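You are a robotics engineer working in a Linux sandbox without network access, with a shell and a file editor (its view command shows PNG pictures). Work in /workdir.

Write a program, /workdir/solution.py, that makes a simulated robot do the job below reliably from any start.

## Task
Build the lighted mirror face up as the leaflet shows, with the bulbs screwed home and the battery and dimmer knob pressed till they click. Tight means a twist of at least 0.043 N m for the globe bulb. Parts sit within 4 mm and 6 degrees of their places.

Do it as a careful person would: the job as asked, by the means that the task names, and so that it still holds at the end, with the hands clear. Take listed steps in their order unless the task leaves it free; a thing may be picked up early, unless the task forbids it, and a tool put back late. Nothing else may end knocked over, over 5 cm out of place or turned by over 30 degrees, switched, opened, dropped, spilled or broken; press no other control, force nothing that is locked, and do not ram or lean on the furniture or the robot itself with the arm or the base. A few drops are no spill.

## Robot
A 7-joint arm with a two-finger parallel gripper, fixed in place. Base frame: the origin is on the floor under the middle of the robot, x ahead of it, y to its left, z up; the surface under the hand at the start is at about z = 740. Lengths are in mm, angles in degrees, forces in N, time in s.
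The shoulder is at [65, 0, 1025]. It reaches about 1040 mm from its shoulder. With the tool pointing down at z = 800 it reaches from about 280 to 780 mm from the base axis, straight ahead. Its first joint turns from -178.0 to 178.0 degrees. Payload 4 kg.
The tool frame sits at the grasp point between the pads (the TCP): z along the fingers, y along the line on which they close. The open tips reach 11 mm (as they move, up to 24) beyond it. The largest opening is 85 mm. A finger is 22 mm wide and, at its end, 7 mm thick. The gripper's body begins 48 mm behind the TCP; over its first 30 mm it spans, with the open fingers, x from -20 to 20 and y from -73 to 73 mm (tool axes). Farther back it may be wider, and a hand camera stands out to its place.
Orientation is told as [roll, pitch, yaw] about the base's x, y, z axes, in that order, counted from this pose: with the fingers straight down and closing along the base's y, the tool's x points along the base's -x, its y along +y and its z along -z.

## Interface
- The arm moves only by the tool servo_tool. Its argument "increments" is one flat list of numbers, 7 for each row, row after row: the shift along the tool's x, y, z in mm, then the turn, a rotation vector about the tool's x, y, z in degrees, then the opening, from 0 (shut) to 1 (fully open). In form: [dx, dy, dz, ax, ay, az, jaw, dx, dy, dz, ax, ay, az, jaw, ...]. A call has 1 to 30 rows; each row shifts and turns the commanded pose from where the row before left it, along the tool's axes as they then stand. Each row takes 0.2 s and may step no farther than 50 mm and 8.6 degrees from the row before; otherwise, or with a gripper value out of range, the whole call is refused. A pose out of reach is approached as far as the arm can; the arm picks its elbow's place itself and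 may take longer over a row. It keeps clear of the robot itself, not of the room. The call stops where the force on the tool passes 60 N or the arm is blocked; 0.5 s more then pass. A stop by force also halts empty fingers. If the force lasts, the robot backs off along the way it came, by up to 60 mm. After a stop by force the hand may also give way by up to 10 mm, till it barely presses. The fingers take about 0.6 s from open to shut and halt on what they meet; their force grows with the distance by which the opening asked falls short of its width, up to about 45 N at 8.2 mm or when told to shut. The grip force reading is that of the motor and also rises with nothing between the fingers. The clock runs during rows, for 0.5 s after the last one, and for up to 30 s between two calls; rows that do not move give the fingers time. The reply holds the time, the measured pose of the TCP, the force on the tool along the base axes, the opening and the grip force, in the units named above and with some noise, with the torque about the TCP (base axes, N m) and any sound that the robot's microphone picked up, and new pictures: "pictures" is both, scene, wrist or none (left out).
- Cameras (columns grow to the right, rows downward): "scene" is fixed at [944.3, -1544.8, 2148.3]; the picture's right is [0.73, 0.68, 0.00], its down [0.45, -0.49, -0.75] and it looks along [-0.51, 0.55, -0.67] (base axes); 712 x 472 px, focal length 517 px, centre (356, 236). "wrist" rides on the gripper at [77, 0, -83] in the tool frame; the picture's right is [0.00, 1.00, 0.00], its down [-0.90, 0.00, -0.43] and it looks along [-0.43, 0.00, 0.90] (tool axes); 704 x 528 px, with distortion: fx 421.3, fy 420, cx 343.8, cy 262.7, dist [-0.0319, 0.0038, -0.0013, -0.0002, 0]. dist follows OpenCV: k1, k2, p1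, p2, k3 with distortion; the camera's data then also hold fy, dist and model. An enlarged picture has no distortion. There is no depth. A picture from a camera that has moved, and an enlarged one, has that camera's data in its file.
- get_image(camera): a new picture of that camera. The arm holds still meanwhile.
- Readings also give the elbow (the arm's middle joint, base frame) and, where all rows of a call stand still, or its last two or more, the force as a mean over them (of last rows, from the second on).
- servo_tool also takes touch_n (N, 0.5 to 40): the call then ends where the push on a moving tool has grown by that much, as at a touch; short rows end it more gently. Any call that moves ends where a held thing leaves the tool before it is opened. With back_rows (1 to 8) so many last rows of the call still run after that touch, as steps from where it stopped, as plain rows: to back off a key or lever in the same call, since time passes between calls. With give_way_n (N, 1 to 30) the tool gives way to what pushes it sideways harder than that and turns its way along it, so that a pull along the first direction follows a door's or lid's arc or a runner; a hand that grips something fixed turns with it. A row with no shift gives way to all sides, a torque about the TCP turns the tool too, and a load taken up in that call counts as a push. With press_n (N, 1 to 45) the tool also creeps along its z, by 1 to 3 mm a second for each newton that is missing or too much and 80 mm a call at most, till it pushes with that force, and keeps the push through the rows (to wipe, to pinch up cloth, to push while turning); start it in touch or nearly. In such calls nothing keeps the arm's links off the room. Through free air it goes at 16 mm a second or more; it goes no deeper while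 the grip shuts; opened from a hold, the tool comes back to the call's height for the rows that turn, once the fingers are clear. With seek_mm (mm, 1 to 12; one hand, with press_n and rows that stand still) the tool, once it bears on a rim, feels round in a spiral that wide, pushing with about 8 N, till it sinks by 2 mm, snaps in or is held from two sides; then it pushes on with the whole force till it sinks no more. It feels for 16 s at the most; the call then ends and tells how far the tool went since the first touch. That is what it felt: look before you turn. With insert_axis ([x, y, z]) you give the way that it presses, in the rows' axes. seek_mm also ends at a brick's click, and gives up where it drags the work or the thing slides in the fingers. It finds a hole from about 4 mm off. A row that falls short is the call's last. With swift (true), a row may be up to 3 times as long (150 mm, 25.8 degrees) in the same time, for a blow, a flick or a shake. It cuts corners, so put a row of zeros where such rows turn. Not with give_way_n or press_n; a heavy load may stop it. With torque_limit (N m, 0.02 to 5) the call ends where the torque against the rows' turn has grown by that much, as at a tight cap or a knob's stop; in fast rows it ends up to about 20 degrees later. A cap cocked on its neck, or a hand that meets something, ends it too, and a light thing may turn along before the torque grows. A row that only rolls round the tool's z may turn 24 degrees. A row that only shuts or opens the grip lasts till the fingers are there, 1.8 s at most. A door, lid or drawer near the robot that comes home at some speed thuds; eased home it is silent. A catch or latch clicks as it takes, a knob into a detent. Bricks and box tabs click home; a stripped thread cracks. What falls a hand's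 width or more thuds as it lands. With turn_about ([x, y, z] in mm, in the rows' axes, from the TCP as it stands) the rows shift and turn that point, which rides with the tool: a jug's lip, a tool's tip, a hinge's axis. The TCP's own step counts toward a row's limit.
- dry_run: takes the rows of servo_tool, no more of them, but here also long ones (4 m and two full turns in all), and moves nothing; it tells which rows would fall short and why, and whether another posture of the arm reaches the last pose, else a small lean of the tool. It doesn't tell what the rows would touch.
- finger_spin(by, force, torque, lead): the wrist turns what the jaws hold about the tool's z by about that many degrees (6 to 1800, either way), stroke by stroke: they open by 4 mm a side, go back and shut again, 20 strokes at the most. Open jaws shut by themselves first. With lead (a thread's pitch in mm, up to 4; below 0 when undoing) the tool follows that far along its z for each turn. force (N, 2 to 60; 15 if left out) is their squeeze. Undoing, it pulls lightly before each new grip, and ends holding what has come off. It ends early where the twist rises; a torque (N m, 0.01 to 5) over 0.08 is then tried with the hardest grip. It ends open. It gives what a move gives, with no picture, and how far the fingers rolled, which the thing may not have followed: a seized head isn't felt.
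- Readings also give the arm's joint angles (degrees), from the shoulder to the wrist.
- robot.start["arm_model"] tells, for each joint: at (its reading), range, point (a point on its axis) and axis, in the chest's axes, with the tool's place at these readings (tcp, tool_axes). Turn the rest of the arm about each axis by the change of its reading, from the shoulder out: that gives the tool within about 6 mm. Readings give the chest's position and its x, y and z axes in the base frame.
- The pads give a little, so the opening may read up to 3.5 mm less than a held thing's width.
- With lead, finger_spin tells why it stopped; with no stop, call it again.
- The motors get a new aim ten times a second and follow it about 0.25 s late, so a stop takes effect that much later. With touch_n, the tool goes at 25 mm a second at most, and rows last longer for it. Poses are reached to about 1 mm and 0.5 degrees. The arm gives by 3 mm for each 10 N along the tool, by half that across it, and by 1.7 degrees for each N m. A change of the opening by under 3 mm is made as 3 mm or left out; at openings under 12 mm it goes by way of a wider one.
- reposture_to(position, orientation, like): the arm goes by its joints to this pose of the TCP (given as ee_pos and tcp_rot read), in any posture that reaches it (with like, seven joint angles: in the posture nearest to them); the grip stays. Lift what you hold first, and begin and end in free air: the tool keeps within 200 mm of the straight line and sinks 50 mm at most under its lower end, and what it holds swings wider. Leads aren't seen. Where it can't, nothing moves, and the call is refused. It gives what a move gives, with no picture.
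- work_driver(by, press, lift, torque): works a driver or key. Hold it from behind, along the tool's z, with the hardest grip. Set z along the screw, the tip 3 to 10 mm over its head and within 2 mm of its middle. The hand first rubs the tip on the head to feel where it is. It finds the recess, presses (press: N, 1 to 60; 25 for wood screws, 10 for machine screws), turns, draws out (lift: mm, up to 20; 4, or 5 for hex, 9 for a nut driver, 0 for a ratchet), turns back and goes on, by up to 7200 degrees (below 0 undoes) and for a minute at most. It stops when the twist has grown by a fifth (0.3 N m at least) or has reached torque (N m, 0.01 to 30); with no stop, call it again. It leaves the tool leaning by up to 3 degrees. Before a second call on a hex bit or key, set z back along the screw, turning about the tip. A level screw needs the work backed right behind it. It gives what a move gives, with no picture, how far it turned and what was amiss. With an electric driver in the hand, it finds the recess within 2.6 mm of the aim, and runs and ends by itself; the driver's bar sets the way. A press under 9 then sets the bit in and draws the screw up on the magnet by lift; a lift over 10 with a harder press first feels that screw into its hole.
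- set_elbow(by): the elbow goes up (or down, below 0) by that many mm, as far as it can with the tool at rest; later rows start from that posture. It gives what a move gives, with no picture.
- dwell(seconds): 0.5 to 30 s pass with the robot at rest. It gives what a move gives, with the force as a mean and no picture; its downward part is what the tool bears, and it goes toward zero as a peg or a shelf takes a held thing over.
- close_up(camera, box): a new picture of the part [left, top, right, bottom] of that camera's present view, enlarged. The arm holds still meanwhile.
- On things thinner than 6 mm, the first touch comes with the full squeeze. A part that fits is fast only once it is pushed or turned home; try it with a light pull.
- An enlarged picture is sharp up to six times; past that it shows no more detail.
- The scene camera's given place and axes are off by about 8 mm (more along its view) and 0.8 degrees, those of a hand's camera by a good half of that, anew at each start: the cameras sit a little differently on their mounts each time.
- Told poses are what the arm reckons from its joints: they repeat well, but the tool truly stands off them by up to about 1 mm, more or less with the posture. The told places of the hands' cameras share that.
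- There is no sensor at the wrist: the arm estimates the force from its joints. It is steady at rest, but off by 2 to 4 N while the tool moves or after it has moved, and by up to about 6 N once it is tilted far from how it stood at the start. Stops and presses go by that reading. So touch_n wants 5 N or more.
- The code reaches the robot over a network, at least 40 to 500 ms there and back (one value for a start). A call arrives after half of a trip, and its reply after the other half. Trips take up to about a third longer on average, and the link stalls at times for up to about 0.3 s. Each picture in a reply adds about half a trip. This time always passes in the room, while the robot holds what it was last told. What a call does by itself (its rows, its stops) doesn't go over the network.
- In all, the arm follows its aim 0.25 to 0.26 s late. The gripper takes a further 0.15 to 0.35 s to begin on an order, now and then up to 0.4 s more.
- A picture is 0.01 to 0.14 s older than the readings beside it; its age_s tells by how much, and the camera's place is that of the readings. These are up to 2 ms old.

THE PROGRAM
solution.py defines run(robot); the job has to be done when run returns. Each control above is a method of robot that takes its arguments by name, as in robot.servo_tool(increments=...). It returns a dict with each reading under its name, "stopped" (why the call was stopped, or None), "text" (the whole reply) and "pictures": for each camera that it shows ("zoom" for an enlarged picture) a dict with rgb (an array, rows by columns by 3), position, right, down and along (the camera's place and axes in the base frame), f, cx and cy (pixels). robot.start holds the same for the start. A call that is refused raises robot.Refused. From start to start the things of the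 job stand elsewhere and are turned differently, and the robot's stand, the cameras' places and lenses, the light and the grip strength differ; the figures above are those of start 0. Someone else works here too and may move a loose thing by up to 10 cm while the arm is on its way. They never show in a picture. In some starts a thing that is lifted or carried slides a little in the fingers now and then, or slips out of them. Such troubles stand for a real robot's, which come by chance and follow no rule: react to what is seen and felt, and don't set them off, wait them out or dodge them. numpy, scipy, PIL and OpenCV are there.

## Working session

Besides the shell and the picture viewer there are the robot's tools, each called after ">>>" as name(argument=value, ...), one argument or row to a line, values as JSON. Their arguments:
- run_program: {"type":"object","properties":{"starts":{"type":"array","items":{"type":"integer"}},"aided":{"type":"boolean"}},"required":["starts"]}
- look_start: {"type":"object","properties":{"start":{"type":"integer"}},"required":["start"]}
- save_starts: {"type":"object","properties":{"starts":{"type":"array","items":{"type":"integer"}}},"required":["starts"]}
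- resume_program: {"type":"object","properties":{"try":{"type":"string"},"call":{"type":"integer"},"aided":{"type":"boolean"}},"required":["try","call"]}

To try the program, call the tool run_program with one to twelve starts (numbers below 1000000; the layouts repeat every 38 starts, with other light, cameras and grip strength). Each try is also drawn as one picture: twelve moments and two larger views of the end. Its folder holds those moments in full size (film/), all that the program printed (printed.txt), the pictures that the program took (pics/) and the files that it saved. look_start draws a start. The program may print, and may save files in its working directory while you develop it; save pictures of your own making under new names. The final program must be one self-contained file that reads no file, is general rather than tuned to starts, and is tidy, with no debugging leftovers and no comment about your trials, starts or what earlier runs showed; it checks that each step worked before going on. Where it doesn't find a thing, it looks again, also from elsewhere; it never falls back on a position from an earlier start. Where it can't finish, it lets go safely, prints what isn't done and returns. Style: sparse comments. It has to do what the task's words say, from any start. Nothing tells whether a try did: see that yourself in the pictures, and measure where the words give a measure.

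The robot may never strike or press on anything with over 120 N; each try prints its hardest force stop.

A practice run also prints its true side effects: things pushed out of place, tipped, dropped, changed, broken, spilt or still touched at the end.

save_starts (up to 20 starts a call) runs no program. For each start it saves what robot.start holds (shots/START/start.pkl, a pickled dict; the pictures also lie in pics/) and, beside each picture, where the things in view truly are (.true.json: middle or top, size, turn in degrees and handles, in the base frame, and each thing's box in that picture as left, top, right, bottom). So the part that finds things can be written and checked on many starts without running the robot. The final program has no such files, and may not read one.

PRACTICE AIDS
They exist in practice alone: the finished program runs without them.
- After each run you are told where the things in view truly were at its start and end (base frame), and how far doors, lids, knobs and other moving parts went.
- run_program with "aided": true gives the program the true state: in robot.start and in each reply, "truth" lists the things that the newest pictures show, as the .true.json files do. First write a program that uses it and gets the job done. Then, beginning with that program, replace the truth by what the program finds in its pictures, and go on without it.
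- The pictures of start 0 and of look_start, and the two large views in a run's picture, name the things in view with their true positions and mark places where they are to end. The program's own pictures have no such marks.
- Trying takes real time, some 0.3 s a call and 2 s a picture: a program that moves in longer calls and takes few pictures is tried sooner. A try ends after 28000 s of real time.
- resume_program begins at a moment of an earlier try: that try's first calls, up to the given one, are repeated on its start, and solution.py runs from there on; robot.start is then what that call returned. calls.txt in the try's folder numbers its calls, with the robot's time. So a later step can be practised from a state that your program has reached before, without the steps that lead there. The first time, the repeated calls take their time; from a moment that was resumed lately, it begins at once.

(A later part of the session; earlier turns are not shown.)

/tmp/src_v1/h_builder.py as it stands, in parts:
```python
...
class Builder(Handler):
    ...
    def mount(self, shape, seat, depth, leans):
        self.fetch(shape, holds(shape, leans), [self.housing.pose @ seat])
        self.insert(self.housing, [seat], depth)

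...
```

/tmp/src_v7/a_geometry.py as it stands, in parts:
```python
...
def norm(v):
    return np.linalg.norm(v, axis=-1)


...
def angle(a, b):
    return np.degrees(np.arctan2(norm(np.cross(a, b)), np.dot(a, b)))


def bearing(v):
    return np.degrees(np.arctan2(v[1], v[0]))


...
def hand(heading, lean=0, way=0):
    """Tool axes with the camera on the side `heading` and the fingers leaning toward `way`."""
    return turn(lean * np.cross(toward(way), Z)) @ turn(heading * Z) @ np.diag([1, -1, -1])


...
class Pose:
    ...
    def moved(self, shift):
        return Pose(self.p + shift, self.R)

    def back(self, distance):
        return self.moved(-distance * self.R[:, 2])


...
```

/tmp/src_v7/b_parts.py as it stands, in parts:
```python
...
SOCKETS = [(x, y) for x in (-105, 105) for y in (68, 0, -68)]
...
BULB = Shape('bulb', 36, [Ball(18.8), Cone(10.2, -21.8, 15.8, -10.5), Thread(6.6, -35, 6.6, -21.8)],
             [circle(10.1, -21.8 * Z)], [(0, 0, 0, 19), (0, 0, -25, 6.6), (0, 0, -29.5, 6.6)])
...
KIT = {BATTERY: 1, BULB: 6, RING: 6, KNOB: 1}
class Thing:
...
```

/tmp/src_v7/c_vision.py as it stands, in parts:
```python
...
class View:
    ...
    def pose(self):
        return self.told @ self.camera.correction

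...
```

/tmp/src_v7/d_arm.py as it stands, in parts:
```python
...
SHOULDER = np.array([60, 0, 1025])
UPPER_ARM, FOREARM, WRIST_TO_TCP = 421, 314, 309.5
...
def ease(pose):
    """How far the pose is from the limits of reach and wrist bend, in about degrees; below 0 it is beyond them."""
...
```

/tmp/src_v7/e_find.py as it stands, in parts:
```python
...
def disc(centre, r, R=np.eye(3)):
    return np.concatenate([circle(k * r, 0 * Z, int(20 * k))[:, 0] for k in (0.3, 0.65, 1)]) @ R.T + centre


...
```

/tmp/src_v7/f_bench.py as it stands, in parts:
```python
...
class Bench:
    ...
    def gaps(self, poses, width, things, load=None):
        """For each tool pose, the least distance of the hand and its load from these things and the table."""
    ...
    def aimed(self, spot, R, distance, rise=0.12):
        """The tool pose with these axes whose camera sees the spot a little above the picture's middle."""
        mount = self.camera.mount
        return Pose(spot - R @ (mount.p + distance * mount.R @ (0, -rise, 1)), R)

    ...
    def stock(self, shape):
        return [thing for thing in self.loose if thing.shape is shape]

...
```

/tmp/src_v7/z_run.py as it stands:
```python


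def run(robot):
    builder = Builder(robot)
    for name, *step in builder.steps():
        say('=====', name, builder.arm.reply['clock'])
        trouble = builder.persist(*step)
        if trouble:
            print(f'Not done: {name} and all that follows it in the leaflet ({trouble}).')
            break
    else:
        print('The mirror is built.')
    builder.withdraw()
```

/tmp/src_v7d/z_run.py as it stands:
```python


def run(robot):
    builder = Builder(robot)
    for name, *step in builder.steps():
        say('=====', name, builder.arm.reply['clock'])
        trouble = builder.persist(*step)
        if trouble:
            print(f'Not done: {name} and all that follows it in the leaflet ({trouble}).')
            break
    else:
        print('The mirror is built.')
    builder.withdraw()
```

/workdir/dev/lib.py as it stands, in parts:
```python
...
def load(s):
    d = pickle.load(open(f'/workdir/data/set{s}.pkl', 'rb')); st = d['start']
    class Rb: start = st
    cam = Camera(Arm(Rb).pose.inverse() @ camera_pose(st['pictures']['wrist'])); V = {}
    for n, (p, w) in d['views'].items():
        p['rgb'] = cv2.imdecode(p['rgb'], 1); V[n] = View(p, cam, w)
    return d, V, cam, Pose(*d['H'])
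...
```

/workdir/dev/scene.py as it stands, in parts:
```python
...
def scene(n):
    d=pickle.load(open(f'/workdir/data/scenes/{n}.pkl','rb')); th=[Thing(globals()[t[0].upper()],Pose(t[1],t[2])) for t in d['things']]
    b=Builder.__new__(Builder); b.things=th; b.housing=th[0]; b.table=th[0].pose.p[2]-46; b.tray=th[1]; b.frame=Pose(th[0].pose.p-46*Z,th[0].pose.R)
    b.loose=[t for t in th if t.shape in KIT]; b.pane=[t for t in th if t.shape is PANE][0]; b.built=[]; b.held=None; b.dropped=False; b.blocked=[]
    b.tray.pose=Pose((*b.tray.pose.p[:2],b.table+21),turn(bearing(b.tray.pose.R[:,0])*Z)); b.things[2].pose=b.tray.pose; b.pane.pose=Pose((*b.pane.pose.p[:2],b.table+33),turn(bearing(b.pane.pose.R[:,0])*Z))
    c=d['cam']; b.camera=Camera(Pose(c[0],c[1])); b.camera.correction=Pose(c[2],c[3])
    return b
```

```bash
cd /workdir && cp /tmp/final_v7.py solution.py; for s in 128 132; do echo == $s; grep -E "DRY|TROUBLE|ELBOW|=====|pane plan|REFUSED" runs/053_start$s/log.txt | cut -c1-520 | tail -22; done
```

```text
== 128
[63] ===== the battery
[92] ===== the pane
[93] DRY 1 [-109.6, -53.9, -150.2, 64.5, -25.4, 67.8, 92.7] [159.0, 328.0, 1270.1] would fall short: row 4 (row 4: the arm would meet the robot's body; short by 29.0 mm and 8.0 degrees; another posture of the arm reaches the last pose)
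[96] DRY 4 [-109.6, -53.9, -150.2, 64.5, -25.4, 67.8, 92.7] [159.0, 328.0, 1270.1] would fall short: row 4 (row 4: the arm would meet the robot's body; short by 152.0 mm and 18.0 degrees; another posture of the arm reaches the last pose)
[106] DRY 1 [-84.9, -34.2, -163.5, 82.6, -16.8, 40.2, 34.9] [21.0, 236.0, 1372.2] would fall short: row 1, 2, 3, 4, 5, 6, 7, 8, 9, 10, 11, 12, 13, 14, 15, 16, 17 (row 1: the arm would meet the robot's body; short by 9.0 mm and 12.0 degrees; another posture of the arm reaches the last pose)
[109] DRY 4 [-84.9, -34.2, -163.5, 82.6, -16.8, 40.2, 34.9] [21.0, 236.0, 1372.2] would fall short: row 2, 3, 4, 5, 6, 7, 8, 9, 10, 11, 12, 13, 14, 15 (row 2: the arm would meet the robot's body; short by 16.0 mm and 25.0 degrees; another posture of the arm reaches the last pose)
[117] DRY 12 [-84.9, -34.2, -163.5, 82.6, -16.8, 40.2, 34.9] [21.0, 236.0, 1372.2] would fall short: row 2, 3, 4, 5, 6, 7, 8, 9, 10, 11, 12, 13, 14, 15 (row 2: the arm would meet the robot's body; short by 16.0 mm and 26.0 degrees; another posture of the arm reaches the last pose)
[135] DRY 30 [-84.9, -34.2, -163.5, 82.6, -16.8, 40.2, 34.9] [21.0, 236.0, 1372.2] would fall short: row 1, 2, 3, 4, 5, 6, 7, 8, 9, 10, 11, 12, 13, 14, 15, 16, 17 (row 1: the arm would meet the robot's body; short by 32.0 mm and 15.0 degrees; another posture of the arm reaches the last pose)
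[165] TROUBLE many dry runs [-84.9, -34.2, -163.5, 82.6, -16.8, 40.2, 34.9] [21.0, 236.0, 1372.2]
[166] ELBOW [-85.0, -34.2, -163.6, 82.8, -16.9, 39.9, 34.8] [20.8, 234.9, 1371.9] None clock: 157.8 ee_pos: [85.5, 643.8, 955.3] tcp_rot: [9.2, 23.5, -70.6] wrist_force: [-0.6, -0.1, -0.1] moment: [0.07, -0.09, 0.06] grip_width: 55.2 gri
[174] DRY 1 [-83.3, -34.6, -160.7, 82.5, -19.5, 41.1, 36.7] [14.0, 237.0, 1369.9] would fall short: row 1, 2, 3, 4, 5, 6, 7, 8, 9, 10, 11, 12, 13, 14, 15, 16, 17 (row 1: the arm would meet the robot's body; short by 11.0 mm and 15.0 degrees; another posture of the arm reaches the last pose)
[177] DRY 4 [-83.3, -34.6, -160.7, 82.5, -19.5, 41.1, 36.7] [14.0, 237.0, 1369.9] would fall short: row 2, 3, 4, 5, 6, 7, 8, 9, 10, 11, 12, 13, 14, 15 (row 2: the arm would meet the robot's body; short by 17.0 mm and 26.0 degrees; another posture of the arm reaches the last pose)
[185] DRY 12 [-83.3, -34.6, -160.7, 82.5, -19.5, 41.1, 36.7] [14.0, 237.0, 1369.9] would fall short: row 2, 3, 4, 5, 6, 7, 8, 9, 10, 11, 12, 13, 14, 15 (row 2: the arm would meet the robot's body; short by 16.0 mm and 26.0 degrees; another posture of the arm reaches the last pose)
[203] DRY 30 [-83.3, -34.6, -160.7, 82.5, -19.5, 41.1, 36.7] [14.0, 237.0, 1369.9] would fall short: row 1, 2, 3, 4, 5, 6, 7, 8, 9, 10, 11, 12, 13, 14, 15, 16, 17 (row 1: the arm would meet the robot's body; short by 34.0 mm and 16.0 degrees; another posture of the arm reaches the last pose)
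[233] TROUBLE many dry runs [-83.3, -34.6, -160.7, 82.5, -19.5, 41.1, 36.7] [14.0, 237.0, 1369.9]
[234] ELBOW [-91.3, -33.5, -174.1, 82.8, -6.9, 39.3, 27.5] [46.8, 233.2, 1375.1] None clock: 183.9 ee_pos: [85.4, 642.9, 955.1] tcp_rot: [9.1, 23.1, -70.6] wrist_force: [-2.5, -0.5, -0.2] moment: [0.23, -0.37, 0.0] grip_width: 55.2 grip
[242] DRY 1 [-83.8, -34.4, -161.5, 82.6, -19.0, 40.9, 36.4] [15.9, 236.1, 1371.1] would fall short: row 1, 2, 3, 4, 5, 6, 7, 8, 9, 10, 11, 12, 13, 14, 15, 16, 17 (row 1: the arm would meet the robot's body; short by 8.0 mm and 11.0 degrees; another posture of the arm reaches the last pose)
[245] DRY 4 [-83.8, -34.4, -161.5, 82.6, -19.0, 40.9, 36.4] [15.9, 236.1, 1371.1] would fall short: row 2, 3, 4, 5, 6, 7, 8, 9, 10, 11, 12, 13, 14, 15 (row 2: the arm would meet the robot's body; short by 17.0 mm and 26.0 degrees; another posture of the arm reaches the last pose)
[253] DRY 12 [-83.8, -34.4, -161.5, 82.6, -19.0, 40.9, 36.4] [15.9, 236.1, 1371.1] would fall short: row 2, 3, 4, 5, 6, 7, 8, 9, 10, 11, 12, 13, 14, 15 (row 2: the arm would meet the robot's body; short by 16.0 mm and 26.0 degrees; another posture of the arm reaches the last pose)
[271] DRY 30 [-83.8, -34.4, -161.5, 82.6, -19.0, 40.9, 36.4] [15.9, 236.1, 1371.1] would fall short: row 1, 2, 3, 4, 5, 6, 7, 8, 9, 10, 11, 12, 13, 14, 15, 16, 17 (row 1: the arm would meet the robot's body; short by 33.0 mm and 15.0 degrees; another posture of the arm reaches the last pose)
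[301] TROUBLE many dry runs [-83.8, -34.4, -161.5, 82.6, -19.0, 40.9, 36.4] [15.9, 236.1, 1371.1]
[302] ELBOW [-83.9, -34.4, -161.6, 82.6, -19.1, 40.8, 36.4] [17.0, 236.1, 1371.1] None clock: 211.3 ee_pos: [85.1, 642.5, 955.0] tcp_rot: [8.8, 23.3, -70.8] wrist_force: [-1.7, -0.9, -0.2] moment: [0.25, -0.1, 0.0] grip_width: 55.2 gripp
== 132
[0] ===== finding the kit
[4] DRY 1 [170.3, -9.9, 120.7, 108.9, 14.5, 42.0, -11.4] [129.0, 2.8, 1440.1] would fall short: row 2, 3, 4 (row 2: joint 1 at its end (1 is at the shoulder); short by 14.0 mm and 8.0 degrees; another posture of the arm reaches the last pose)
[7] DRY 4 [170.3, -9.9, 120.7, 108.9, 14.5, 42.0, -11.4] [129.0, 2.8, 1440.1] would fall short: row 2, 3, 4 (row 2: joint 1 at its end (1 is at the shoulder); short by 24.0 mm and 14.0 degrees; another posture of the arm reaches the last pose)
[16] TROUBLE a pose was out of reach [175.3, -45.5, 90.5, 115.3, 80.3, 56.4, 10.4] [356.0, -11.8, 1324.0]
[17] ELBOW [175.4, -41.6, 94.5, 115.3, 77.6, 51.4, 11.7] [334.9, -10.0, 1343.9] None clock: 14.6 ee_pos: [389.5, 404.4, 971.6] tcp_rot: [32.1, 5.7, -50.2] wrist_force: [-0.5, -1.0, -1.6] moment: [0.21, -0.11, 0.08] grip_width: 85.1 gri
[22] DRY 1 [157.4, -25.8, 90.7, 109.4, 43.0, 51.4, -38.4] [228.2, -56.9, 1407.1] would fall short: row 2, 3, 4 (row 2: joint 1 at its end (1 is at the shoulder); short by 14.0 mm and 7.0 degrees; another posture of the arm reaches the last pose)
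[25] DRY 4 [157.4, -25.8, 90.7, 109.4, 43.0, 51.4, -38.4] [228.2, -56.9, 1407.1] would fall short: row 2, 3, 4 (row 2: joint 1 at its end (1 is at the shoulder); short by 25.0 mm and 15.0 degrees; another posture of the arm reaches the last pose)
[33] DRY 12 [157.4, -25.8, 90.7, 109.4, 43.0, 51.4, -38.4] [228.2, -56.9, 1407.1] would fall short: row 4 (row 4: joint 1 at its end (1 is at the shoulder); short by 11.0 mm and 1.0 degrees; another posture of the arm reaches the last pose)
[37] DRY 1 [175.3, -38.3, 101.7, 118.0, 81.7, 42.1, -50.5] [315.9, -8.1, 1358.9] would fall short: row 1, 2, 3 (row 1: joint 1 at its end (1 is at the shoulder); short by 31.0 mm and 17.0 degrees; another posture of the arm reaches the last pose)
[40] DRY 4 [175.3, -38.3, 101.7, 118.0, 81.7, 42.1, -50.5] [315.9, -8.1, 1358.9] would fall short: row 1, 2, 3, 4 (row 1: joint 1 at its end (1 is at the shoulder); short by 33.0 mm and 3.0 degrees; another posture of the arm reaches the last pose)
[48] DRY 12 [175.3, -38.3, 101.7, 118.0, 81.7, 42.1, -50.5] [315.9, -8.1, 1358.9] would fall short: row 3, 4 (row 3: joint 1 at its end (1 is at the shoulder); short by 14.0 mm and 15.0 degrees; another posture of the arm reaches the last pose)
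[55] TROUBLE the camera could not be calibrated [175.4, -30.9, 111.4, 112.4, 59.5, 36.2, -133.5] [270.9, -3.1, 1389.0]
[56] ELBOW [175.4, -30.9, 111.3, 112.4, 59.5, 36.2, -133.4] [272.1, -2.9, 1389.1] None clock: 37.6 ee_pos: [420.7, 384.3, 967.5] tcp_rot: [-30.2, 2.7, 143.1] wrist_force: [-1.1, -0.3, 0.4] moment: [-0.07, -0.1, 0.0] grip_width: 85.1 grip
[61] DRY 1 [162.0, -40.1, 80.5, 107.5, 59.0, 66.1, -51.3] [317.1, -72.0, 1351.0] would fall short: row 2, 3, 4 (row 2: joint 1 at its end (1 is at the shoulder); short by 16.0 mm and 10.0 degrees; another posture of the arm reaches the last pose)
[64] DRY 4 [162.0, -40.1, 80.5, 107.5, 59.0, 66.1, -51.3] [317.1, -72.0, 1351.0] would fall short: row 2, 3, 4 (row 2: joint 1 at its end (1 is at the shoulder); short by 27.0 mm and 17.0 degrees; another posture of the arm reaches the last pose)
[72] DRY 12 [162.0, -40.1, 80.5, 107.5, 59.0, 66.1, -51.3] [317.1, -72.0, 1351.0] would fall short: row 4 (row 4: joint 1 at its end (1 is at the shoulder); short by 14.0 mm and 2.0 degrees; another posture of the arm reaches the last pose)
[76] DRY 1 [174.8, -45.9, 94.7, 118.7, 87.5, 51.7, -53.9] [358.1, -15.0, 1321.7] would fall short: row 1, 2, 3 (row 1: joint 1 at its end (1 is at the shoulder); short by 31.0 mm and 17.0 degrees; another posture of the arm reaches the last pose)
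[79] DRY 4 [174.8, -45.9, 94.7, 118.7, 87.5, 51.7, -53.9] [358.1, -15.0, 1321.7] would fall short: row 1, 2, 3, 4 (row 1: joint 1 at its end (1 is at the shoulder); short by 30.0 mm and 3.0 degrees; another posture of the arm reaches the last pose)
[87] DRY 12 [174.8, -45.9, 94.7, 118.7, 87.5, 51.7, -53.9] [358.1, -15.0, 1321.7] would fall short: row 3, 4 (row 3: joint 1 at its end (1 is at the shoulder); short by 12.0 mm and 13.0 degrees; another posture of the arm reaches the last pose)
[94] TROUBLE the camera could not be calibrated [172.0, -39.8, 100.0, 113.3, 71.6, 46.0, -142.6] [324.2, -24.0, 1351.9]
[95] ELBOW [175.4, -31.5, 111.7, 113.3, 61.4, 35.4, -135.0] [274.9, -3.1, 1386.8] None clock: 61.5 ee_pos: [421.2, 382.5, 961.0] tcp_rot: [-30.3, 2.5, 143.0] wrist_force: [-0.4, -2.2, 0.0] moment: [0.29, -0.02, -0.02] grip_width: 85.1 gr
```

```bash
cd /workdir; cat > /tmp/j2.py <<'E'
exec(open('/workdir/dev/lib.py').read())
def j2(pose):
    span=pose.back(WRIST_TO_TCP).p-SHOULDER; L=norm(span)
    return angle(span,Z)-np.degrees(np.arccos(np.clip((UPPER_ARM**2+L*L-FOREARM**2)/(2*UPPER_ARM*L),-1,1)))
rows=[]
for f in sorted(glob.glob('/workdir/runs/053_*/calls.pkl')+glob.glob('/workdir/runs/037_*/calls.pkl')+glob.glob('/workdir/runs/046_start20[158]/calls.pkl')):
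    st,C=pickle.load(open(f,'rb')); out=[]; lo=[]
    for i,(n,k,o,who) in enumerate(C):
        if n=='servo_tool' and o:
            R=Rotation.from_euler('xyz',o['tcp_rot'],degrees=True).as_matrix()@np.diag([-1,1,-1]); q=o['joint angles']; p=j2(Pose(o['ee_pos'],R))
            rows.append((p,q[1],q[2],who[-3]))
            if p<9 or abs(q[2])>45: out.append(f"{i+1}:{who[-4][:5]} p{p:.0f} J{q[0]:.0f},{q[1]:.0f},{q[2]:.0f}")
    print(f.split('/')[3],len(out),' | '.join(out[:7]))
a=np.array([r[:3] for r in rows])
for lo,hi in ((-30,0),(0,4),(4,8),(8,12),(12,16),(16,22),(22,90)):
    m=(a[:,0]>=lo)&(a[:,0]<hi); print(lo,hi,m.sum(),np.percentile(abs(a[m,2]),(50,90,100)) if m.any() else '')
E
timeout 250 python /tmp/j2.py
```

```text
037_start102 28 2:look p-22 J29,-22,8 | 5:look p-14 J36,-14,5 | 8:look p-16 J22,-17,17 | 11:look p-11 J47,-11,-8 | 17:look p-14 J16,-19,31 | 608:grasp p53 J44,66,-47 | 611:carry p48 J40,62,-48
037_start105 6 2:look p-6 J46,-6,6 | 20:look p1 J82,1,9 | 23:look p-7 J74,-8,21 | 26:look p-1 J61,-2,34 | 403:pick p38 J83,46,48 | 408:carry p36 J78,44,47
037_start106 61 2:look p-3 J51,-3,-2 | 23:look p-1 J71,-2,3 | 26:look p-4 J58,-4,12 | 29:look p1 J45,0,24 | 97:look p8 J30,10,-34 | 100:look p11 J35,15,-45 | 102:persi p10 J35,14,-46
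037_start107 36 2:look p-11 J67,-12,18 | 8:look p8 J79,8,19 | 14:look p8 J84,8,29 | 20:look p-1 J82,-1,-8 | 23:look p-19 J72,-19,4 | 26:look p-4 J58,-5,20 | 29:look p-8 J47,-11,31
037_start108 26 2:look p-17 J45,-17,-2 | 8:look p4 J65,4,-3 | 20:look p4 J81,4,-14 | 23:look p-15 J73,-15,-0 | 26:look p-4 J58,-4,12 | 29:look p-12 J45,-14,23 | 72:hang_ p60 J108,72,-52
037_start110 23 2:look p3 J56,2,20 | 14:look p24 J76,28,46 | 20:look p7 J83,7,13 | 23:look p0 J70,-0,22 | 26:look p6 J57,5,31 | 45:carry p54 J71,58,47 | 48:carry p53 J69,59,47
037_start112 20 2:look p5 J63,5,25 | 14:look p26 J86,31,47 | 23:look p3 J75,2,14 | 26:look p2 J62,2,24 | 29:look p8 J51,9,36 | 215:pick p71 J-21,83,-58 | 217:grasp p67 J-23,80,-57
037_start113 36 2:look p9 J56,8,9 | 8:look p6 J60,6,5 | 20:look p-1 J83,-1,2 | 23:look p-13 J73,-14,12 | 26:look p-9 J59,-11,23 | 29:look p2 J48,1,40 | 45:carry p41 J86,48,48
037_start92 218 2:look p6 J26,8,-36 | 5:look p38 J48,45,-47 | 23:look p7 J40,10,-36 | 26:look p3 J25,4,-27 | 29:look p5 J14,6,-17 | 92:look p22 J43,31,-50 | 93:look p22 J32,30,-46
037_start93 34 2:look p-17 J-35,-18,-13 | 3:look p-19 J-30,-19,-8 | 6:look p-14 J-36,-14,-5 | 9:look p-15 J-21,-16,-16 | 12:look p-11 J-29,-13,22 | 21:look p-15 J10,-15,-13 | 27:look p-8 J-31,-13,43
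037_start95 19 2:look p-5 J43,-6,6 | 20:look p1 J80,1,8 | 23:look p-7 J72,-8,20 | 26:look p-1 J59,-2,33 | 45:carry p46 J76,52,47 | 48:carry p48 J71,54,46 | 50:carry p49 J71,55,46
037_start97 344 14:look p29 J92,34,47 | 23:look p7 J74,7,4 | 26:look p3 J62,3,12 | 29:look p4 J49,4,22 | 72:look p7 J76,7,6 | 75:look p3 J65,3,15 | 78:look p5 J51,5,24
046_start201 15 2:look p9 J69,9,21 | 23:look p3 J71,2,12 | 26:look p3 J59,3,21 | 50:look p4 J72,4,12 | 416:look p6 J37,6,-12 | 489:pick p66 J9,76,-53 | 491:grasp p65 J10,75,-52
046_start205 194 2:look p-9 J83,-11,21 | 20:look p-9 J97,-13,31 | 38:look p-8 J96,-10,30 | 59:look p-5 J88,-5,11 | 62:look p-11 J78,-13,21 | 65:look p-8 J63,-11,31 | 143:hang_ p64 J108,74,-50
046_start208 14 2:look p1 J47,1,20 | 5:look p-15 J50,-16,16 | 11:look p-15 J40,-19,28 | 14:look p-11 J67,-12,8 | 17:look p17 J33,20,46 | 32:look p24 J80,29,51 | 38:look p7 J81,7,12
053_start128 48 2:look p-16 J-111,17,-150 | 5:look p-14 J-111,17,-146 | 8:look p-11 J-96,12,-153 | 11:look p-15 J-126,20,-138 | 14:look p17 J-125,-21,-138 | 17:look p19 J-106,-22,-147 | 20:look p29 J-102,-31,-149
053_start132 11 2:look p7 J170,-10,121 | 16:look p15 J175,-46,90 | 18:run p13 J173,-40,90 | 20:look p7 J157,-26,91 | 35:look p17 J175,-38,102 | 54:look p17 J175,-31,111 | 57:run p14 J172,-30,106
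-30 0 89 [ 22.8  129.02 153.1 ]
0 4 38 [ 21.9  119.07 129.3 ]
4 8 36 [ 22.4   63.25 120.7 ]
8 12 50 [ 20.85 108.02 164.9 ]
12 16 82 [  9.9   84.86 147.5 ]
16 22 147 [ 15.8 100.6 146.6]
22 90 5205 [ 18.3  62.3 169.6]
```

```bash
cd /workdir && cat > /tmp/v130.py <<'E'
exec(open('/workdir/dev/scene.py').read())
b=scene(16)
b.pane.pose=b.housing.pose.moved(3*Z)
for t in b.things: print(b.told(t), np.round(t.pose.p))
bulb=min(b.stock(BULB),key=lambda t:norm(t.pose.p[:2]-(614,579)))
b.loose=[bulb]; b.things=[t for t in b.things if t.shape not in KIT or t is bulb]
for s in SOCKETS[:]:
    if s!=(105,-68): b.things.append(Thing(BULB,b.housing.pose@Pose((*s,44))))
spot=bulb.pose.p; out=bearing(spot-SHOULDER); around=disc(spot+8*Z,16)
from collections import Counter
for dz in (0,):
  c=Counter()
  for distance,swivel,lean in product((210,260,330),(0,-50,50),(15,28,40,52,2)):
    middle=b.aimed(spot,hand(out+swivel,lean,out),distance); pair=[middle.moved(s*0.21*distance*middle.R[:,1]) for s in (1,-1)]
    sight=np.concatenate([np.linspace(around,p(b.camera.mount.p),24)[2:] for p in pair])
    hid=[(t.shape.name,round(t.distance(sight).min())) for t in b.things if t is not bulb and t.distance(sight).min()<3]
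    print(distance,swivel,lean,[round(ease(p)) for p in pair],np.round(b.gaps(pair,85,b.things)),hid)
E
timeout 100 python /tmp/v130.py | awk 'NR<=4 || NR>=18' | cut -c1-130; grep -hE "bulb@\[ *2[0-9][0-9] +1[5-9][0-9]|leaflet" runs/037_start92/log.txt | cut -c1-120 | head
```

```text
housing@[ 0  0 46] t0 [328. 613. 786.]
tray@[255  35  21] t0 [534. 458. 761.]
board@[255  35  21] t0 [534. 458. 761.]
leaflet@[  4 146   2] t60 [433. 714. 742.]
knob@[ -48 -180   14] t0 [167. 519. 754.]
bulb@[238 173  49] t60 [618. 568. 789.]
210 0 15 [16, 16] [79. 77.] []
210 0 28 [64, 64] [94. 50.] []
210 0 40 [105, 105] [97. 33.] []
210 0 52 [86, 86] [78. 22.] []
210 0 2 [-32, -32] [60. 30.] []
210 -50 15 [32, -2] [77. 26.] []
210 -50 28 [79, 46] [83. 54.] []
210 -50 40 [106, 89] [56. 78.] []
210 -50 52 [75, 98] [28. 81.] []
210 -50 2 [-17, -50] [58. -3.] []
210 50 15 [-2, 32] [71. 79.] []
210 50 28 [47, 80] [95. 48.] []
210 50 40 [89, 105] [99. 36.] []
210 50 52 [98, 75] [80. 27.] []
210 50 2 [-50, -16] [23. 60.] []
260 0 15 [8, 7] [103.  99.] []
260 0 28 [61, 61] [127. 124.] []
260 0 40 [104, 104] [144.  99.] []
260 0 52 [74, 74] [120.  44.] []
260 0 2 [-45, -45] [74. 42.] []
260 -50 15 [30, -12] [113.  47.] []
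260 -50 28 [83, 42] [126.  85.] []
260 -50 40 [95, 91] [ 94. 116.] []
260 -50 52 [58, 88] [ 59. 125.] []
260 -50 2 [-24, -64] [86.  6.] []
260 50 15 [-11, 30] [ 87. 107.] []
260 50 28 [43, 83] [113.  99.] []
260 50 40 [92, 95] [138.  46.] []
260 50 52 [88, 58] [124.  30.] []
260 50 2 [-64, -24] [35. 78.] []
330 0 15 [-8, -8] [136. 129.] []
330 0 28 [53, 53] [174. 168.] []
330 0 40 [96, 96] [201. 196.] []
330 0 52 [63, 63] [194. 132.] []
330 0 2 [-66, -66] [94. 84.] []
330 -50 15 [24, -28] [164.  75.] []
330 -50 28 [77, 33] [195. 127.] []
330 -50 40 [85, 90] [162. 170.] []
330 -50 52 [38, 79] [117. 201.] []
330 -50 2 [-37, -86] [127.  19.] []
330 50 15 [-27, 24] [101. 151.] []
330 50 28 [34, 77] [144. 159.] []
330 50 40 [90, 85] [183. 108.] []
330 50 52 [78, 38] [201.  48.] []
330 50 2 [-85, -36] [ 67. 110.] []
[36] leaflet 0.75 [  6.13 145.63   1.27] [-0.2   0.94  1.41]
[36] found bulb@[356 108  25] t66/64 err[-1.4 -1.2  0.1] bulb@[378  -1  25] t67/68 err[-0.5 -0.5  0.2] bulb@[183 -60  26
[600] shift bulb@[229 180  22] t76/68 err[7.2 5.  3.7]
[605] inspected bulb@[225 186  17] t70/68 err[-0.7  0.1 -2.1]
[617] inspected bulb@[234 163  18] t67/67 err[-0.4 -0.  -1.1]
[617] shift bulb@[234 163  18] t67/67 err[-0.4 -0.  -1.1]
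[622] inspected bulb@[234 163  19] t66/67 err[ 0.1 -0.2 -0.6]
[634] inspected bulb@[259 151  19] t76/80 err[-0.3 -0.4 -0.6]
[634] shift bulb@[259 151  19] t76/80 err[-0.3 -0.4 -0.6]
[639] inspected bulb@[259 151  18] t82/80 err[-0.4 -0.2 -0.6]
```

```bash
cd /workdir; ls; ls src; wc -l src/*; cat mk.sh; cat dev/posture.py
```

```text
__pycache__
data
dev
mk.sh
pics
runs
sheet.py
shots
solution.py
src
start0
summ.py
tile.py
a_geometry.py
b_parts.py
c_vision.py
d_arm.py
e_find.py
f_bench.py
g_handler.py
h_builder.py
z_run.py
  177 src/a_geometry.py
  119 src/b_parts.py
  204 src/c_vision.py
   89 src/d_arm.py
  205 src/e_find.py
  270 src/f_bench.py
  327 src/g_handler.py
  435 src/h_builder.py
   13 src/z_run.py
 1839 total
#!/bin/bash
# mk.sh [main file] : debug build ; mk.sh final : clean build ; RES="021_start1 213" mk.sh : replays that log up to that call first
cd /workdir
if [ "$1" = final ]; then cat src/[a-z]_*.py | grep -v '^ *say(' > solution.py
else cat src/[a-y]_*.py ${1:-src/z_run.py} dev/debug.py > solution.py
[ -n "$RES" ] && echo "RESUME = ('${RES% *}', ${RES#* })" >> solution.py
fi
python -m py_compile solution.py
def run(robot):
    b=Builder(robot); plain=Arm.reaches; seen={'n':0}
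    def reaches(s,path):
        seen['n']+=1
        if seen['n']>60: raise Trouble('many dry runs')
        ok=plain(s,path)
        if ok: seen['n']=0
        elif seen['n'] in (1,4,12,30) and CALLS[-1][0]=='dry_run' and CALLS[-1][2]: say('DRY',seen['n'],s.reply['joint angles'],s.reply['elbow'],CALLS[-1][2]['text'][:420].replace('\n',' '))
        return ok
    Arm.reaches=reaches
    for name,*step in b.steps():
        if name=='ring 1': break
        say('=====',name)
        for k in range(3):
            try:
                step[0](*step[1:]); break
            except Trouble as t:
                seen['n']=0
                say('TROUBLE',t,b.arm.reply['joint angles'],b.arm.reply['elbow'])
                b.arm.note(robot.set_elbow(by=400)); say('ELBOW',b.arm.reply['joint angles'],b.arm.reply['elbow'],b.arm.reply['stopped'],b.arm.reply['text'][:150].replace('\n',' '))
                b.recover()
        else: return
        if name=='the battery' and k: return
```

```bash
cd /workdir; cat src/d_arm.py src/f_bench.py
```

```text
# ---------------------------------------------------------------- the arm

SHOULDER = np.array([60, 0, 1025])
UPPER_ARM, FOREARM, WRIST_TO_TCP = 421, 314, 309.5


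def roll(pose):
    """About what the last joint reads at this pose."""
    return wrap(heading_and_tilt(pose.R)[0] - bearing(pose.back(WRIST_TO_TCP).p - SHOULDER))


def ease(pose):
    """How far the pose is from the limits of reach and wrist bend, in about degrees; below 0 it is beyond them."""
    span = pose.back(WRIST_TO_TCP).p - SHOULDER
    length = norm(span)
    room = min(UPPER_ARM + FOREARM - 2 - length, length - 285) / 2
    if room < 0:
        return room
    bend = np.degrees(np.arccos((FOREARM ** 2 + length ** 2 - UPPER_ARM ** 2) / (2 * FOREARM * length)))
    forearm = turn(bend * unit(np.cross(Z, span))) @ span
    return min(room, 115 - angle(forearm, pose.R[:, 2]))


class Arm:
    def __init__(self, robot):
        self.robot, self.jaw, self.clicked = robot, 85, False
        self.note(robot.start)

    def note(self, reply):
        R = Rotation.from_euler('xyz', reply['tcp_rot'], degrees=True).as_matrix() @ np.diag([-1, 1, -1])
        self.reply, self.pose, self.width = reply, Pose(reply['ee_pos'], R), reply['grip_width']
        sounds = str(reply.get('heard'))
        if 'snap' in sounds or 'pop' in sounds:
            self.clicked = sounds.rfind('snap') > sounds.rfind('pop')
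        return reply

    def rows(self, path, step, sweep, start=None):
        rows, here = [], start or self.pose
        for goal in path:
            shift, spin = goal.p - here.p, turn_of(here.R.T @ goal.R)
            n = int(max(norm(shift) / step, norm(spin) / sweep)) + 1
            rows += [[*(shift / n @ here.R @ turn(spin * k / n)), *(spin / n), self.jaw / 85] for k in range(n)]
            here = goal
        return rows

    def send(self, rows, **options):
        for i in range(0, len(rows), 30):
            reply = self.note(self.robot.servo_tool(increments=np.ravel(rows[i:i + 30]).tolist(), **options))
            if reply['stopped'] or 'out of reach' in reply['text']:
                return False
        return True

    def move(self, *path, step=45, sweep=8, start=None, **options):
        """Go through these poses in straight lines; tells whether it got to the end."""
        return self.send(self.rows(path, step, sweep, start), **options)

    def stay(self, count=1, **options):
        return self.send([[0] * 6 + [self.jaw / 85]] * count, **options)

    @property
    def holding(self):
        return self.width > self.jaw + 1.5

    def grip(self, jaw):
        self.jaw = jaw
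        self.stay()

    def reaches(self, path):
        rows = self.rows(path, 400, 45)
        if len(rows) > 30:
            return False
        try:
            return 'every row is in reach' in self.robot.dry_run(increments=np.ravel(rows).tolist())['text']
        except self.robot.Refused:
            return False

    def glides(self, goal, rise):
        """Arched paths to the goal, turning the hand one way round or the other, the likelier first."""
        (h0, tilt0), (h1, tilt1) = heading_and_tilt(self.pose.R), heading_and_tilt(goal.R)
        now = self.reply['joint angles'][6]
        now += wrap(roll(self.pose) - now)
        ends = [roll(goal)] + [roll(goal) - np.sign(roll(goal)) * 360] * int(abs(roll(goal)) > 130)
        for end in sorted(ends, key=lambda e: abs(e) + abs(e - now) / 4):
            sweep = end - now + wrap(h1 - h0 - end + now)
            n = int(max(norm(goal.p - self.pose.p) / 70, abs(sweep) / 25, norm(tilt1 - tilt0) / 15, 3 * (rise > 0))) + 1
            yield [Pose(self.pose.p + t * (goal.p - self.pose.p) + rise * min(1, 4 * t, 4 - 4 * t) * Z,
                        turn(tilt0 + t * (tilt1 - tilt0)) @ hand(h0 + t * sweep)) for t in np.arange(1, n + 1) / n]


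# ---------------------------------------------------------------- moving and looking about the bench

SURVEY = [(-300, -20), (-190, -150), (10, -150), (190, -130), (380, -130), (400, 110), (220, 130)]
OUTSKIRTS = [(-30, 140), (-270, 150), (-480, 100), (-480, -150), (540, -130), (540, 100), (450, 280), (280, 290)]


class Bench:
    def __init__(self, robot):
        self.robot, self.arm = robot, Arm(robot)
        self.camera = Camera(self.arm.pose.inverse() @ camera_pose(robot.start['pictures']['wrist']))
        self.things, self.loose, self.built, self.held = [], [], [], None
        self.table, self.dropped, self.blocked, self.failed_grips = TABLE, False, [], set()

    def but(self, *excluded):
        return [thing for thing in self.things if thing not in excluded]

    def gaps(self, poses, width, things, load=None):
        """For each tool pose, the least distance of the hand and its load from these things and the table."""
        spheres = gripper(width)
        if load:
            spheres = np.r_[spheres, np.c_[load.pose(load.shape.spheres[:, :3]), load.shape.spheres[:, 3]]]
        points = np.array([pose(spheres[:, :3]) for pose in poses])
        least = (points[..., 2] - spheres[:, 3]).min(1) - self.table
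        for thing in things:
            near = norm(points - thing.pose.p) < thing.shape.size + spheres[:, 3] + 40
            distances = np.full(near.shape, np.inf)
            distances[near] = thing.distance(points[near])
            least = np.minimum(least, (distances - spheres[:, 3]).min(1))
        return least

    def route(self, goal, then=()):
        """A clear path to the goal from which the poses `then` are in reach too, or None."""
        width = max(self.arm.width, self.arm.jaw)
        needed = min(25, self.gaps([self.arm.pose, goal], width, self.things, self.held).min() - 3)
        for rise in (0, 50, 110, 180):
            for path in self.arm.glides(goal, rise):
                halves = [Pose((a.p + b.p) / 2, b.R) for a, b in zip([self.arm.pose, *path], path)]
                if self.gaps(path + halves, width, self.things, self.held).min() > needed:
                    if self.arm.reaches([*path, *then]):
                        return path

    def travel(self, *goals):
        """Go to the first of these poses that has a clear path."""
        for goal in goals:
            path = self.route(goal)
            if path:
                return self.follow(*path)
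        raise Trouble('no clear path')

    def follow(self, *path, **options):
        if not self.arm.move(*path, **options):
            raise Trouble(self.arm.reply['stopped'] or 'a pose was out of reach')

    def snap(self):
        return View(self.robot.get_image(camera='wrist')['pictures']['wrist'], self.camera, self.arm.width)

    def aimed(self, spot, R, distance, rise=0.12):
        """The tool pose with these axes whose camera sees the spot a little above the picture's middle."""
        mount = self.camera.mount
        return Pose(spot - R @ (mount.p + distance * mount.R @ (0, -rise, 1)), R)

    def roomy(self, poses):
        return [p for p in poses if ease(p) > 3 and self.gaps([p], 85, self.things, self.held)[0] > 25]

    def look(self, spot, distance, swivel=0, lean=25):
        """A picture of the spot from above, or None if there is no place to take it from."""
        out = bearing(spot - SHOULDER)
        poses = [self.aimed(spot, hand(out + swivel, lean + more, out), distance * farther)
                 for farther in (1, 1.2) for more in (0, 10, 20, -12, 30)]
        for pose in self.roomy(poses)[:3]:
            path = self.route(pose)
            if path:
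                self.follow(*path)
                return self.snap()

    def close_looks(self, spot, thing):
        """Two pictures, from side by side, of a small thing at this spot."""
        out = bearing(spot - SHOULDER)
        around = disc(spot + 8 * Z, 16)
        for distance, swivel, lean in product((210, 260, 330), (0, -50, 50), (15, 28, 40, 52, 2)):
            middle = self.aimed(spot, hand(out + swivel, lean, out), distance)
            pair = sorted([middle.moved(s * 0.21 * distance * middle.R[:, 1]) for s in (1, -1)],
                          key=lambda p: norm(p.p - self.arm.pose.p))
            sight = np.concatenate([np.linspace(around, p(self.camera.mount.p), 24)[2:] for p in pair])
            if len(self.roomy(pair)) < 2 or any(t.distance(sight).min() < 0 for t in self.things if t is not thing):
                continue
            path = self.route(pair[0], pair[1:])
            if path:
                self.follow(*path)
                first = self.snap()
                self.follow(pair[1])
                return [first, self.snap()]
        raise Trouble(f'no view of the {thing.shape.name}')

    def seek_housing(self):
        pictures = self.robot.start['pictures']
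        guess = mat_middle([View(pictures[name], self.camera, 85) for name in ('scene', 'wrist')])
        spots = [r * toward(a) + TABLE * Z for a in range(-150, 180, 25) for r in (450, 680)]
        guess = self.arm.pose.p * (1, 1, 0) + TABLE * Z if guess is None else guess
        for spot in [guess, *sorted(spots, key=lambda s: norm(s - guess))]:
            view = self.look(spot, 400)
            housing = view and find_housing(view, TABLE + 46)
            if housing:
                return housing, view
        raise Trouble('the housing was not found')

    def explore(self):
        """Find the housing, calibrate the camera on it, and map what stands around it."""
        self.housing, first = self.seek_housing()
        self.housing.pose.R = turn(bearing(self.housing.pose.R[:, 0]) * Z)
        say('housing', self.housing.pose.p, bearing(self.housing.pose.R[:, 0]))
        self.things, self.loose = [self.housing], []
        stances = (300, 80, 12), (290, 20, 35), (280, -30, 0), (300, -85, 20)
        views = [self.look(self.housing.pose.p, *stance) for stance in stances]
        views = [first, *filter(None, views)]
        for reach in (9, 4, 2):
            score = fit(self.housing, views, 10, (0.01, 0.01, 3), reach=reach, free_camera=True)
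        if abs(self.housing.pose.p[2] - 46 - TABLE) < 3:
            self.housing.pose.p[2] = TABLE + 46
            for reach in (4, 2):
                score = fit(self.housing, views, (2, 2, 0.01), (0.01, 0.01, 1), reach=reach, free_camera=True)
        say('calibrated', score, self.housing.pose.p, self.camera.correction.p, turn_of(self.camera.correction.R))
        if score < 0.5 or len(views) < 4:
            raise Trouble('the camera could not be calibrated')
        self.camera.doubt, self.table = 0.6, self.housing.pose.p[2] - 46
        for view in views:
            view.mask_fingers(self.camera.doubt)
        self.frame = Pose(self.housing.pose.p * (1, 1, 0) + self.table * Z, self.housing.pose.R)
        self.things.append(Thing(LEAFLET, self.frame @ Pose((0, 140, 0), turn(60 * X))))
        views += self.survey(SURVEY)
        self.things.pop()
        self.tray = self.locate(TRAY, views, (255, 35, 21), 0, (-2, 0, 2))
        self.things.append(Thing(BOARD, self.tray.pose))
        self.locate(LEAFLET, views, (-20, 160, 3), 60, range(-12, 13, 2))
        self.pane = self.locate(PANE, views, (-295, -25, 33), 0, range(-4, 5, 2))
        self.take_stock([first, *views[-len(SURVEY):]])
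        for shape in KIT:
            while self.missing(shape) and self.search(shape, self.arm.pose.p, 1):
                pass

    def stock(self, shape):
        return [thing for thing in self.loose if thing.shape is shape]

    def missing(self, shape):
        return KIT[shape] - sum(thing.shape is shape for thing in [*self.things, self.held] if thing)

    def forget(self, thing):
        self.things.remove(thing)
        self.loose.remove(thing)

    def floors(self):
        """The levels on which loose parts may lie, each with the cells to be searched."""
        tops = [(self.housing, 120), (self.pane, 120), (self.tray, 60)] * self.dropped
        return [(self.frame, CELLS), *[(top.pose.moved(-6 * Z), grid(reach, 60)[:, :2]) for top, reach in tops]]

    def take_stock(self, views):
        """Bring the loose parts up to date with these pictures."""
        for thing in list(self.loose):
            plain = [v for v in views if len(shown(thing, v, self.things)) > 0.8 * len(thing.outline(v.pose.p))]
            if plain and support(thing, plain, self.things, 1.5).mean() < 0.45:
                say('gone', self.told(thing))
                self.forget(thing)
        for shape in KIT:
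            self.add_missing(shape, views, self.floors())

    def add_missing(self, shape, views, floors):
        if self.missing(shape):
            found = find_small(shape, views, floors, self.things)[:self.missing(shape)]
            self.things += found
            self.loose += found
            say('found', *[self.told(t) for t in found])

    def inspect(self, thing):
        """Measure a loose part anew from close by; returns the pictures."""
        views = self.close_looks(thing.pose.p, thing)
        if not refine(thing, views, self.things, 16, 6):
            self.forget(thing)
            self.take_stock(views)
            raise Trouble(f'the {thing.shape.name} is not where it was')
        say('inspected', self.told(thing))
        self.take_stock(views)
        return views

    def verify(self, thing):
        """Whether a closer look bears out a sighting; if not, the sighting is dropped."""
        try:
            self.inspect(thing)
        except Trouble:
            say('not verified', self.told(thing))
            if thing in self.loose:
                self.forget(thing)
        return thing in self.loose

    def search(self, shape, near, rounds):
        """Look around, from `near` outward, until one more part of this kind is known; tells whether it is."""
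        near, wanted, views = self.frame.local(near)[:2], len(self.stock(shape)) + 1, []
        for again, swivel in enumerate((25, -45, 70)[:rounds]):
            for spot in sorted([near, near + (0, 50), *SURVEY, *OUTSKIRTS], key=lambda s: norm(s - near)):
                views, known = views[-1:] + self.survey([spot], swivel), self.stock(shape)
                self.take_stock(views)
                if again and shape is RING:
                    self.add_missing(RING, views, [(*floor, stance) for floor in self.floors() for stance in ASKEW])
                for thing in self.stock(shape):
                    if thing in self.loose and thing not in known:
                        self.verify(thing)
                if len(self.stock(shape)) >= wanted:
                    return True
        return False

    def track(self, host, views, load=None, spin=0.01):
        """Follow a small shift of the housing or tray; tells whether it was seen."""
        parts, shifts = self.built * (host is self.housing), grid(5, 0.5)
        others, whole = [*self.but(host, *parts), *filter(None, [load])], Assembly(host, parts)
        whole.pose = whole.pose.moved(shifts[scan(whole, views, shifts, others).argmax()])
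        score = fit(whole, views, (1, 1, 0.01), (0.01, 0.01, spin), others, reach=1.2)
        say('track', host.shape.name, score, whole.pose.p - host.pose.p)
        if score < 0.35:
            return False
        self.displace(host, whole.pose)
        firm = Assembly(host, [part for part in parts if part.shape is BULB])
        fit(firm, views, (0.7, 0.7, 0.01), 0.01, others + [part for part in parts if part.shape is not BULB], reach=1.2)
        say('   firm', firm.pose.p - host.pose.p, self.told(firm), bearing(firm.pose.R[:, 0]))
        self.displace(host, firm.pose)
        return True

    def displace(self, host, pose):
        change, host.pose = pose @ host.pose.inverse(), pose
        for part in self.built * (host is self.housing):
            part.pose = change @ part.pose

    def overviews(self, thing, distance):
        looks = [self.look(thing.pose((x, -30, 0)), distance, swivel) for x, swivel in ((35, -20), (-35, 20))]
        if not any(looks):
            raise Trouble(f'no view of the {thing.shape.name}')
        return list(filter(None, looks))

    def refind(self, host):
        """Measure the housing or tray from above, wherever it has got to."""
        views = self.overviews(host, 360)
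        if not self.track(host, views, spin=1):
            top = self.pane if host is self.housing and self.pane in self.built else host
            seen, score = find_large(top.shape, views, top.pose, 120, range(-30, 31, 3), [])
            if score > 0.4:
                self.displace(host, Pose((*seen.pose.p[:2], host.pose.p[2]), turn(bearing(seen.pose.R[:, 0]) * Z)))
            if not self.track(host, self.overviews(host, 300), spin=1):
                raise Trouble(f'the {host.shape.name} was not found again')

    def survey(self, spots, swivel=0):
        return list(filter(None, [self.look(self.frame((*spot, 0)), 365, swivel) for spot in spots]))

    def level(self, thing, z, views):
        """Fit a flat thing that is known to lie level at this height."""
        thing.pose = Pose((*thing.pose.p[:2], z), turn(bearing(thing.pose.R[:, 0]) * Z))
        fit(thing, views, (2, 2, 0.01), (0.01, 0.01, 1), self.things)

    def locate(self, shape, views, usual, slope, yaws):
        """Find a large thing, first near where it belongs beside the housing, then with new pictures farther around."""
        hint = self.frame @ Pose(usual, turn(slope * X))
        for reach in (60, 180):
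            thing, score = find_large(shape, views, hint, reach, yaws, self.things)
            say(shape.name, score, self.frame.local(thing.pose.p), turn_of(hint.R.T @ thing.pose.R))
            if score > 0.4:
                if not slope:
                    self.level(thing, hint.p[2], views)
                self.things.append(thing)
                return thing
            views = views + self.survey([np.add(usual[:2], d) for d in ((-90, -40), (90, -40))], 30)
        raise Trouble(f'the {shape.name} was not found')
```

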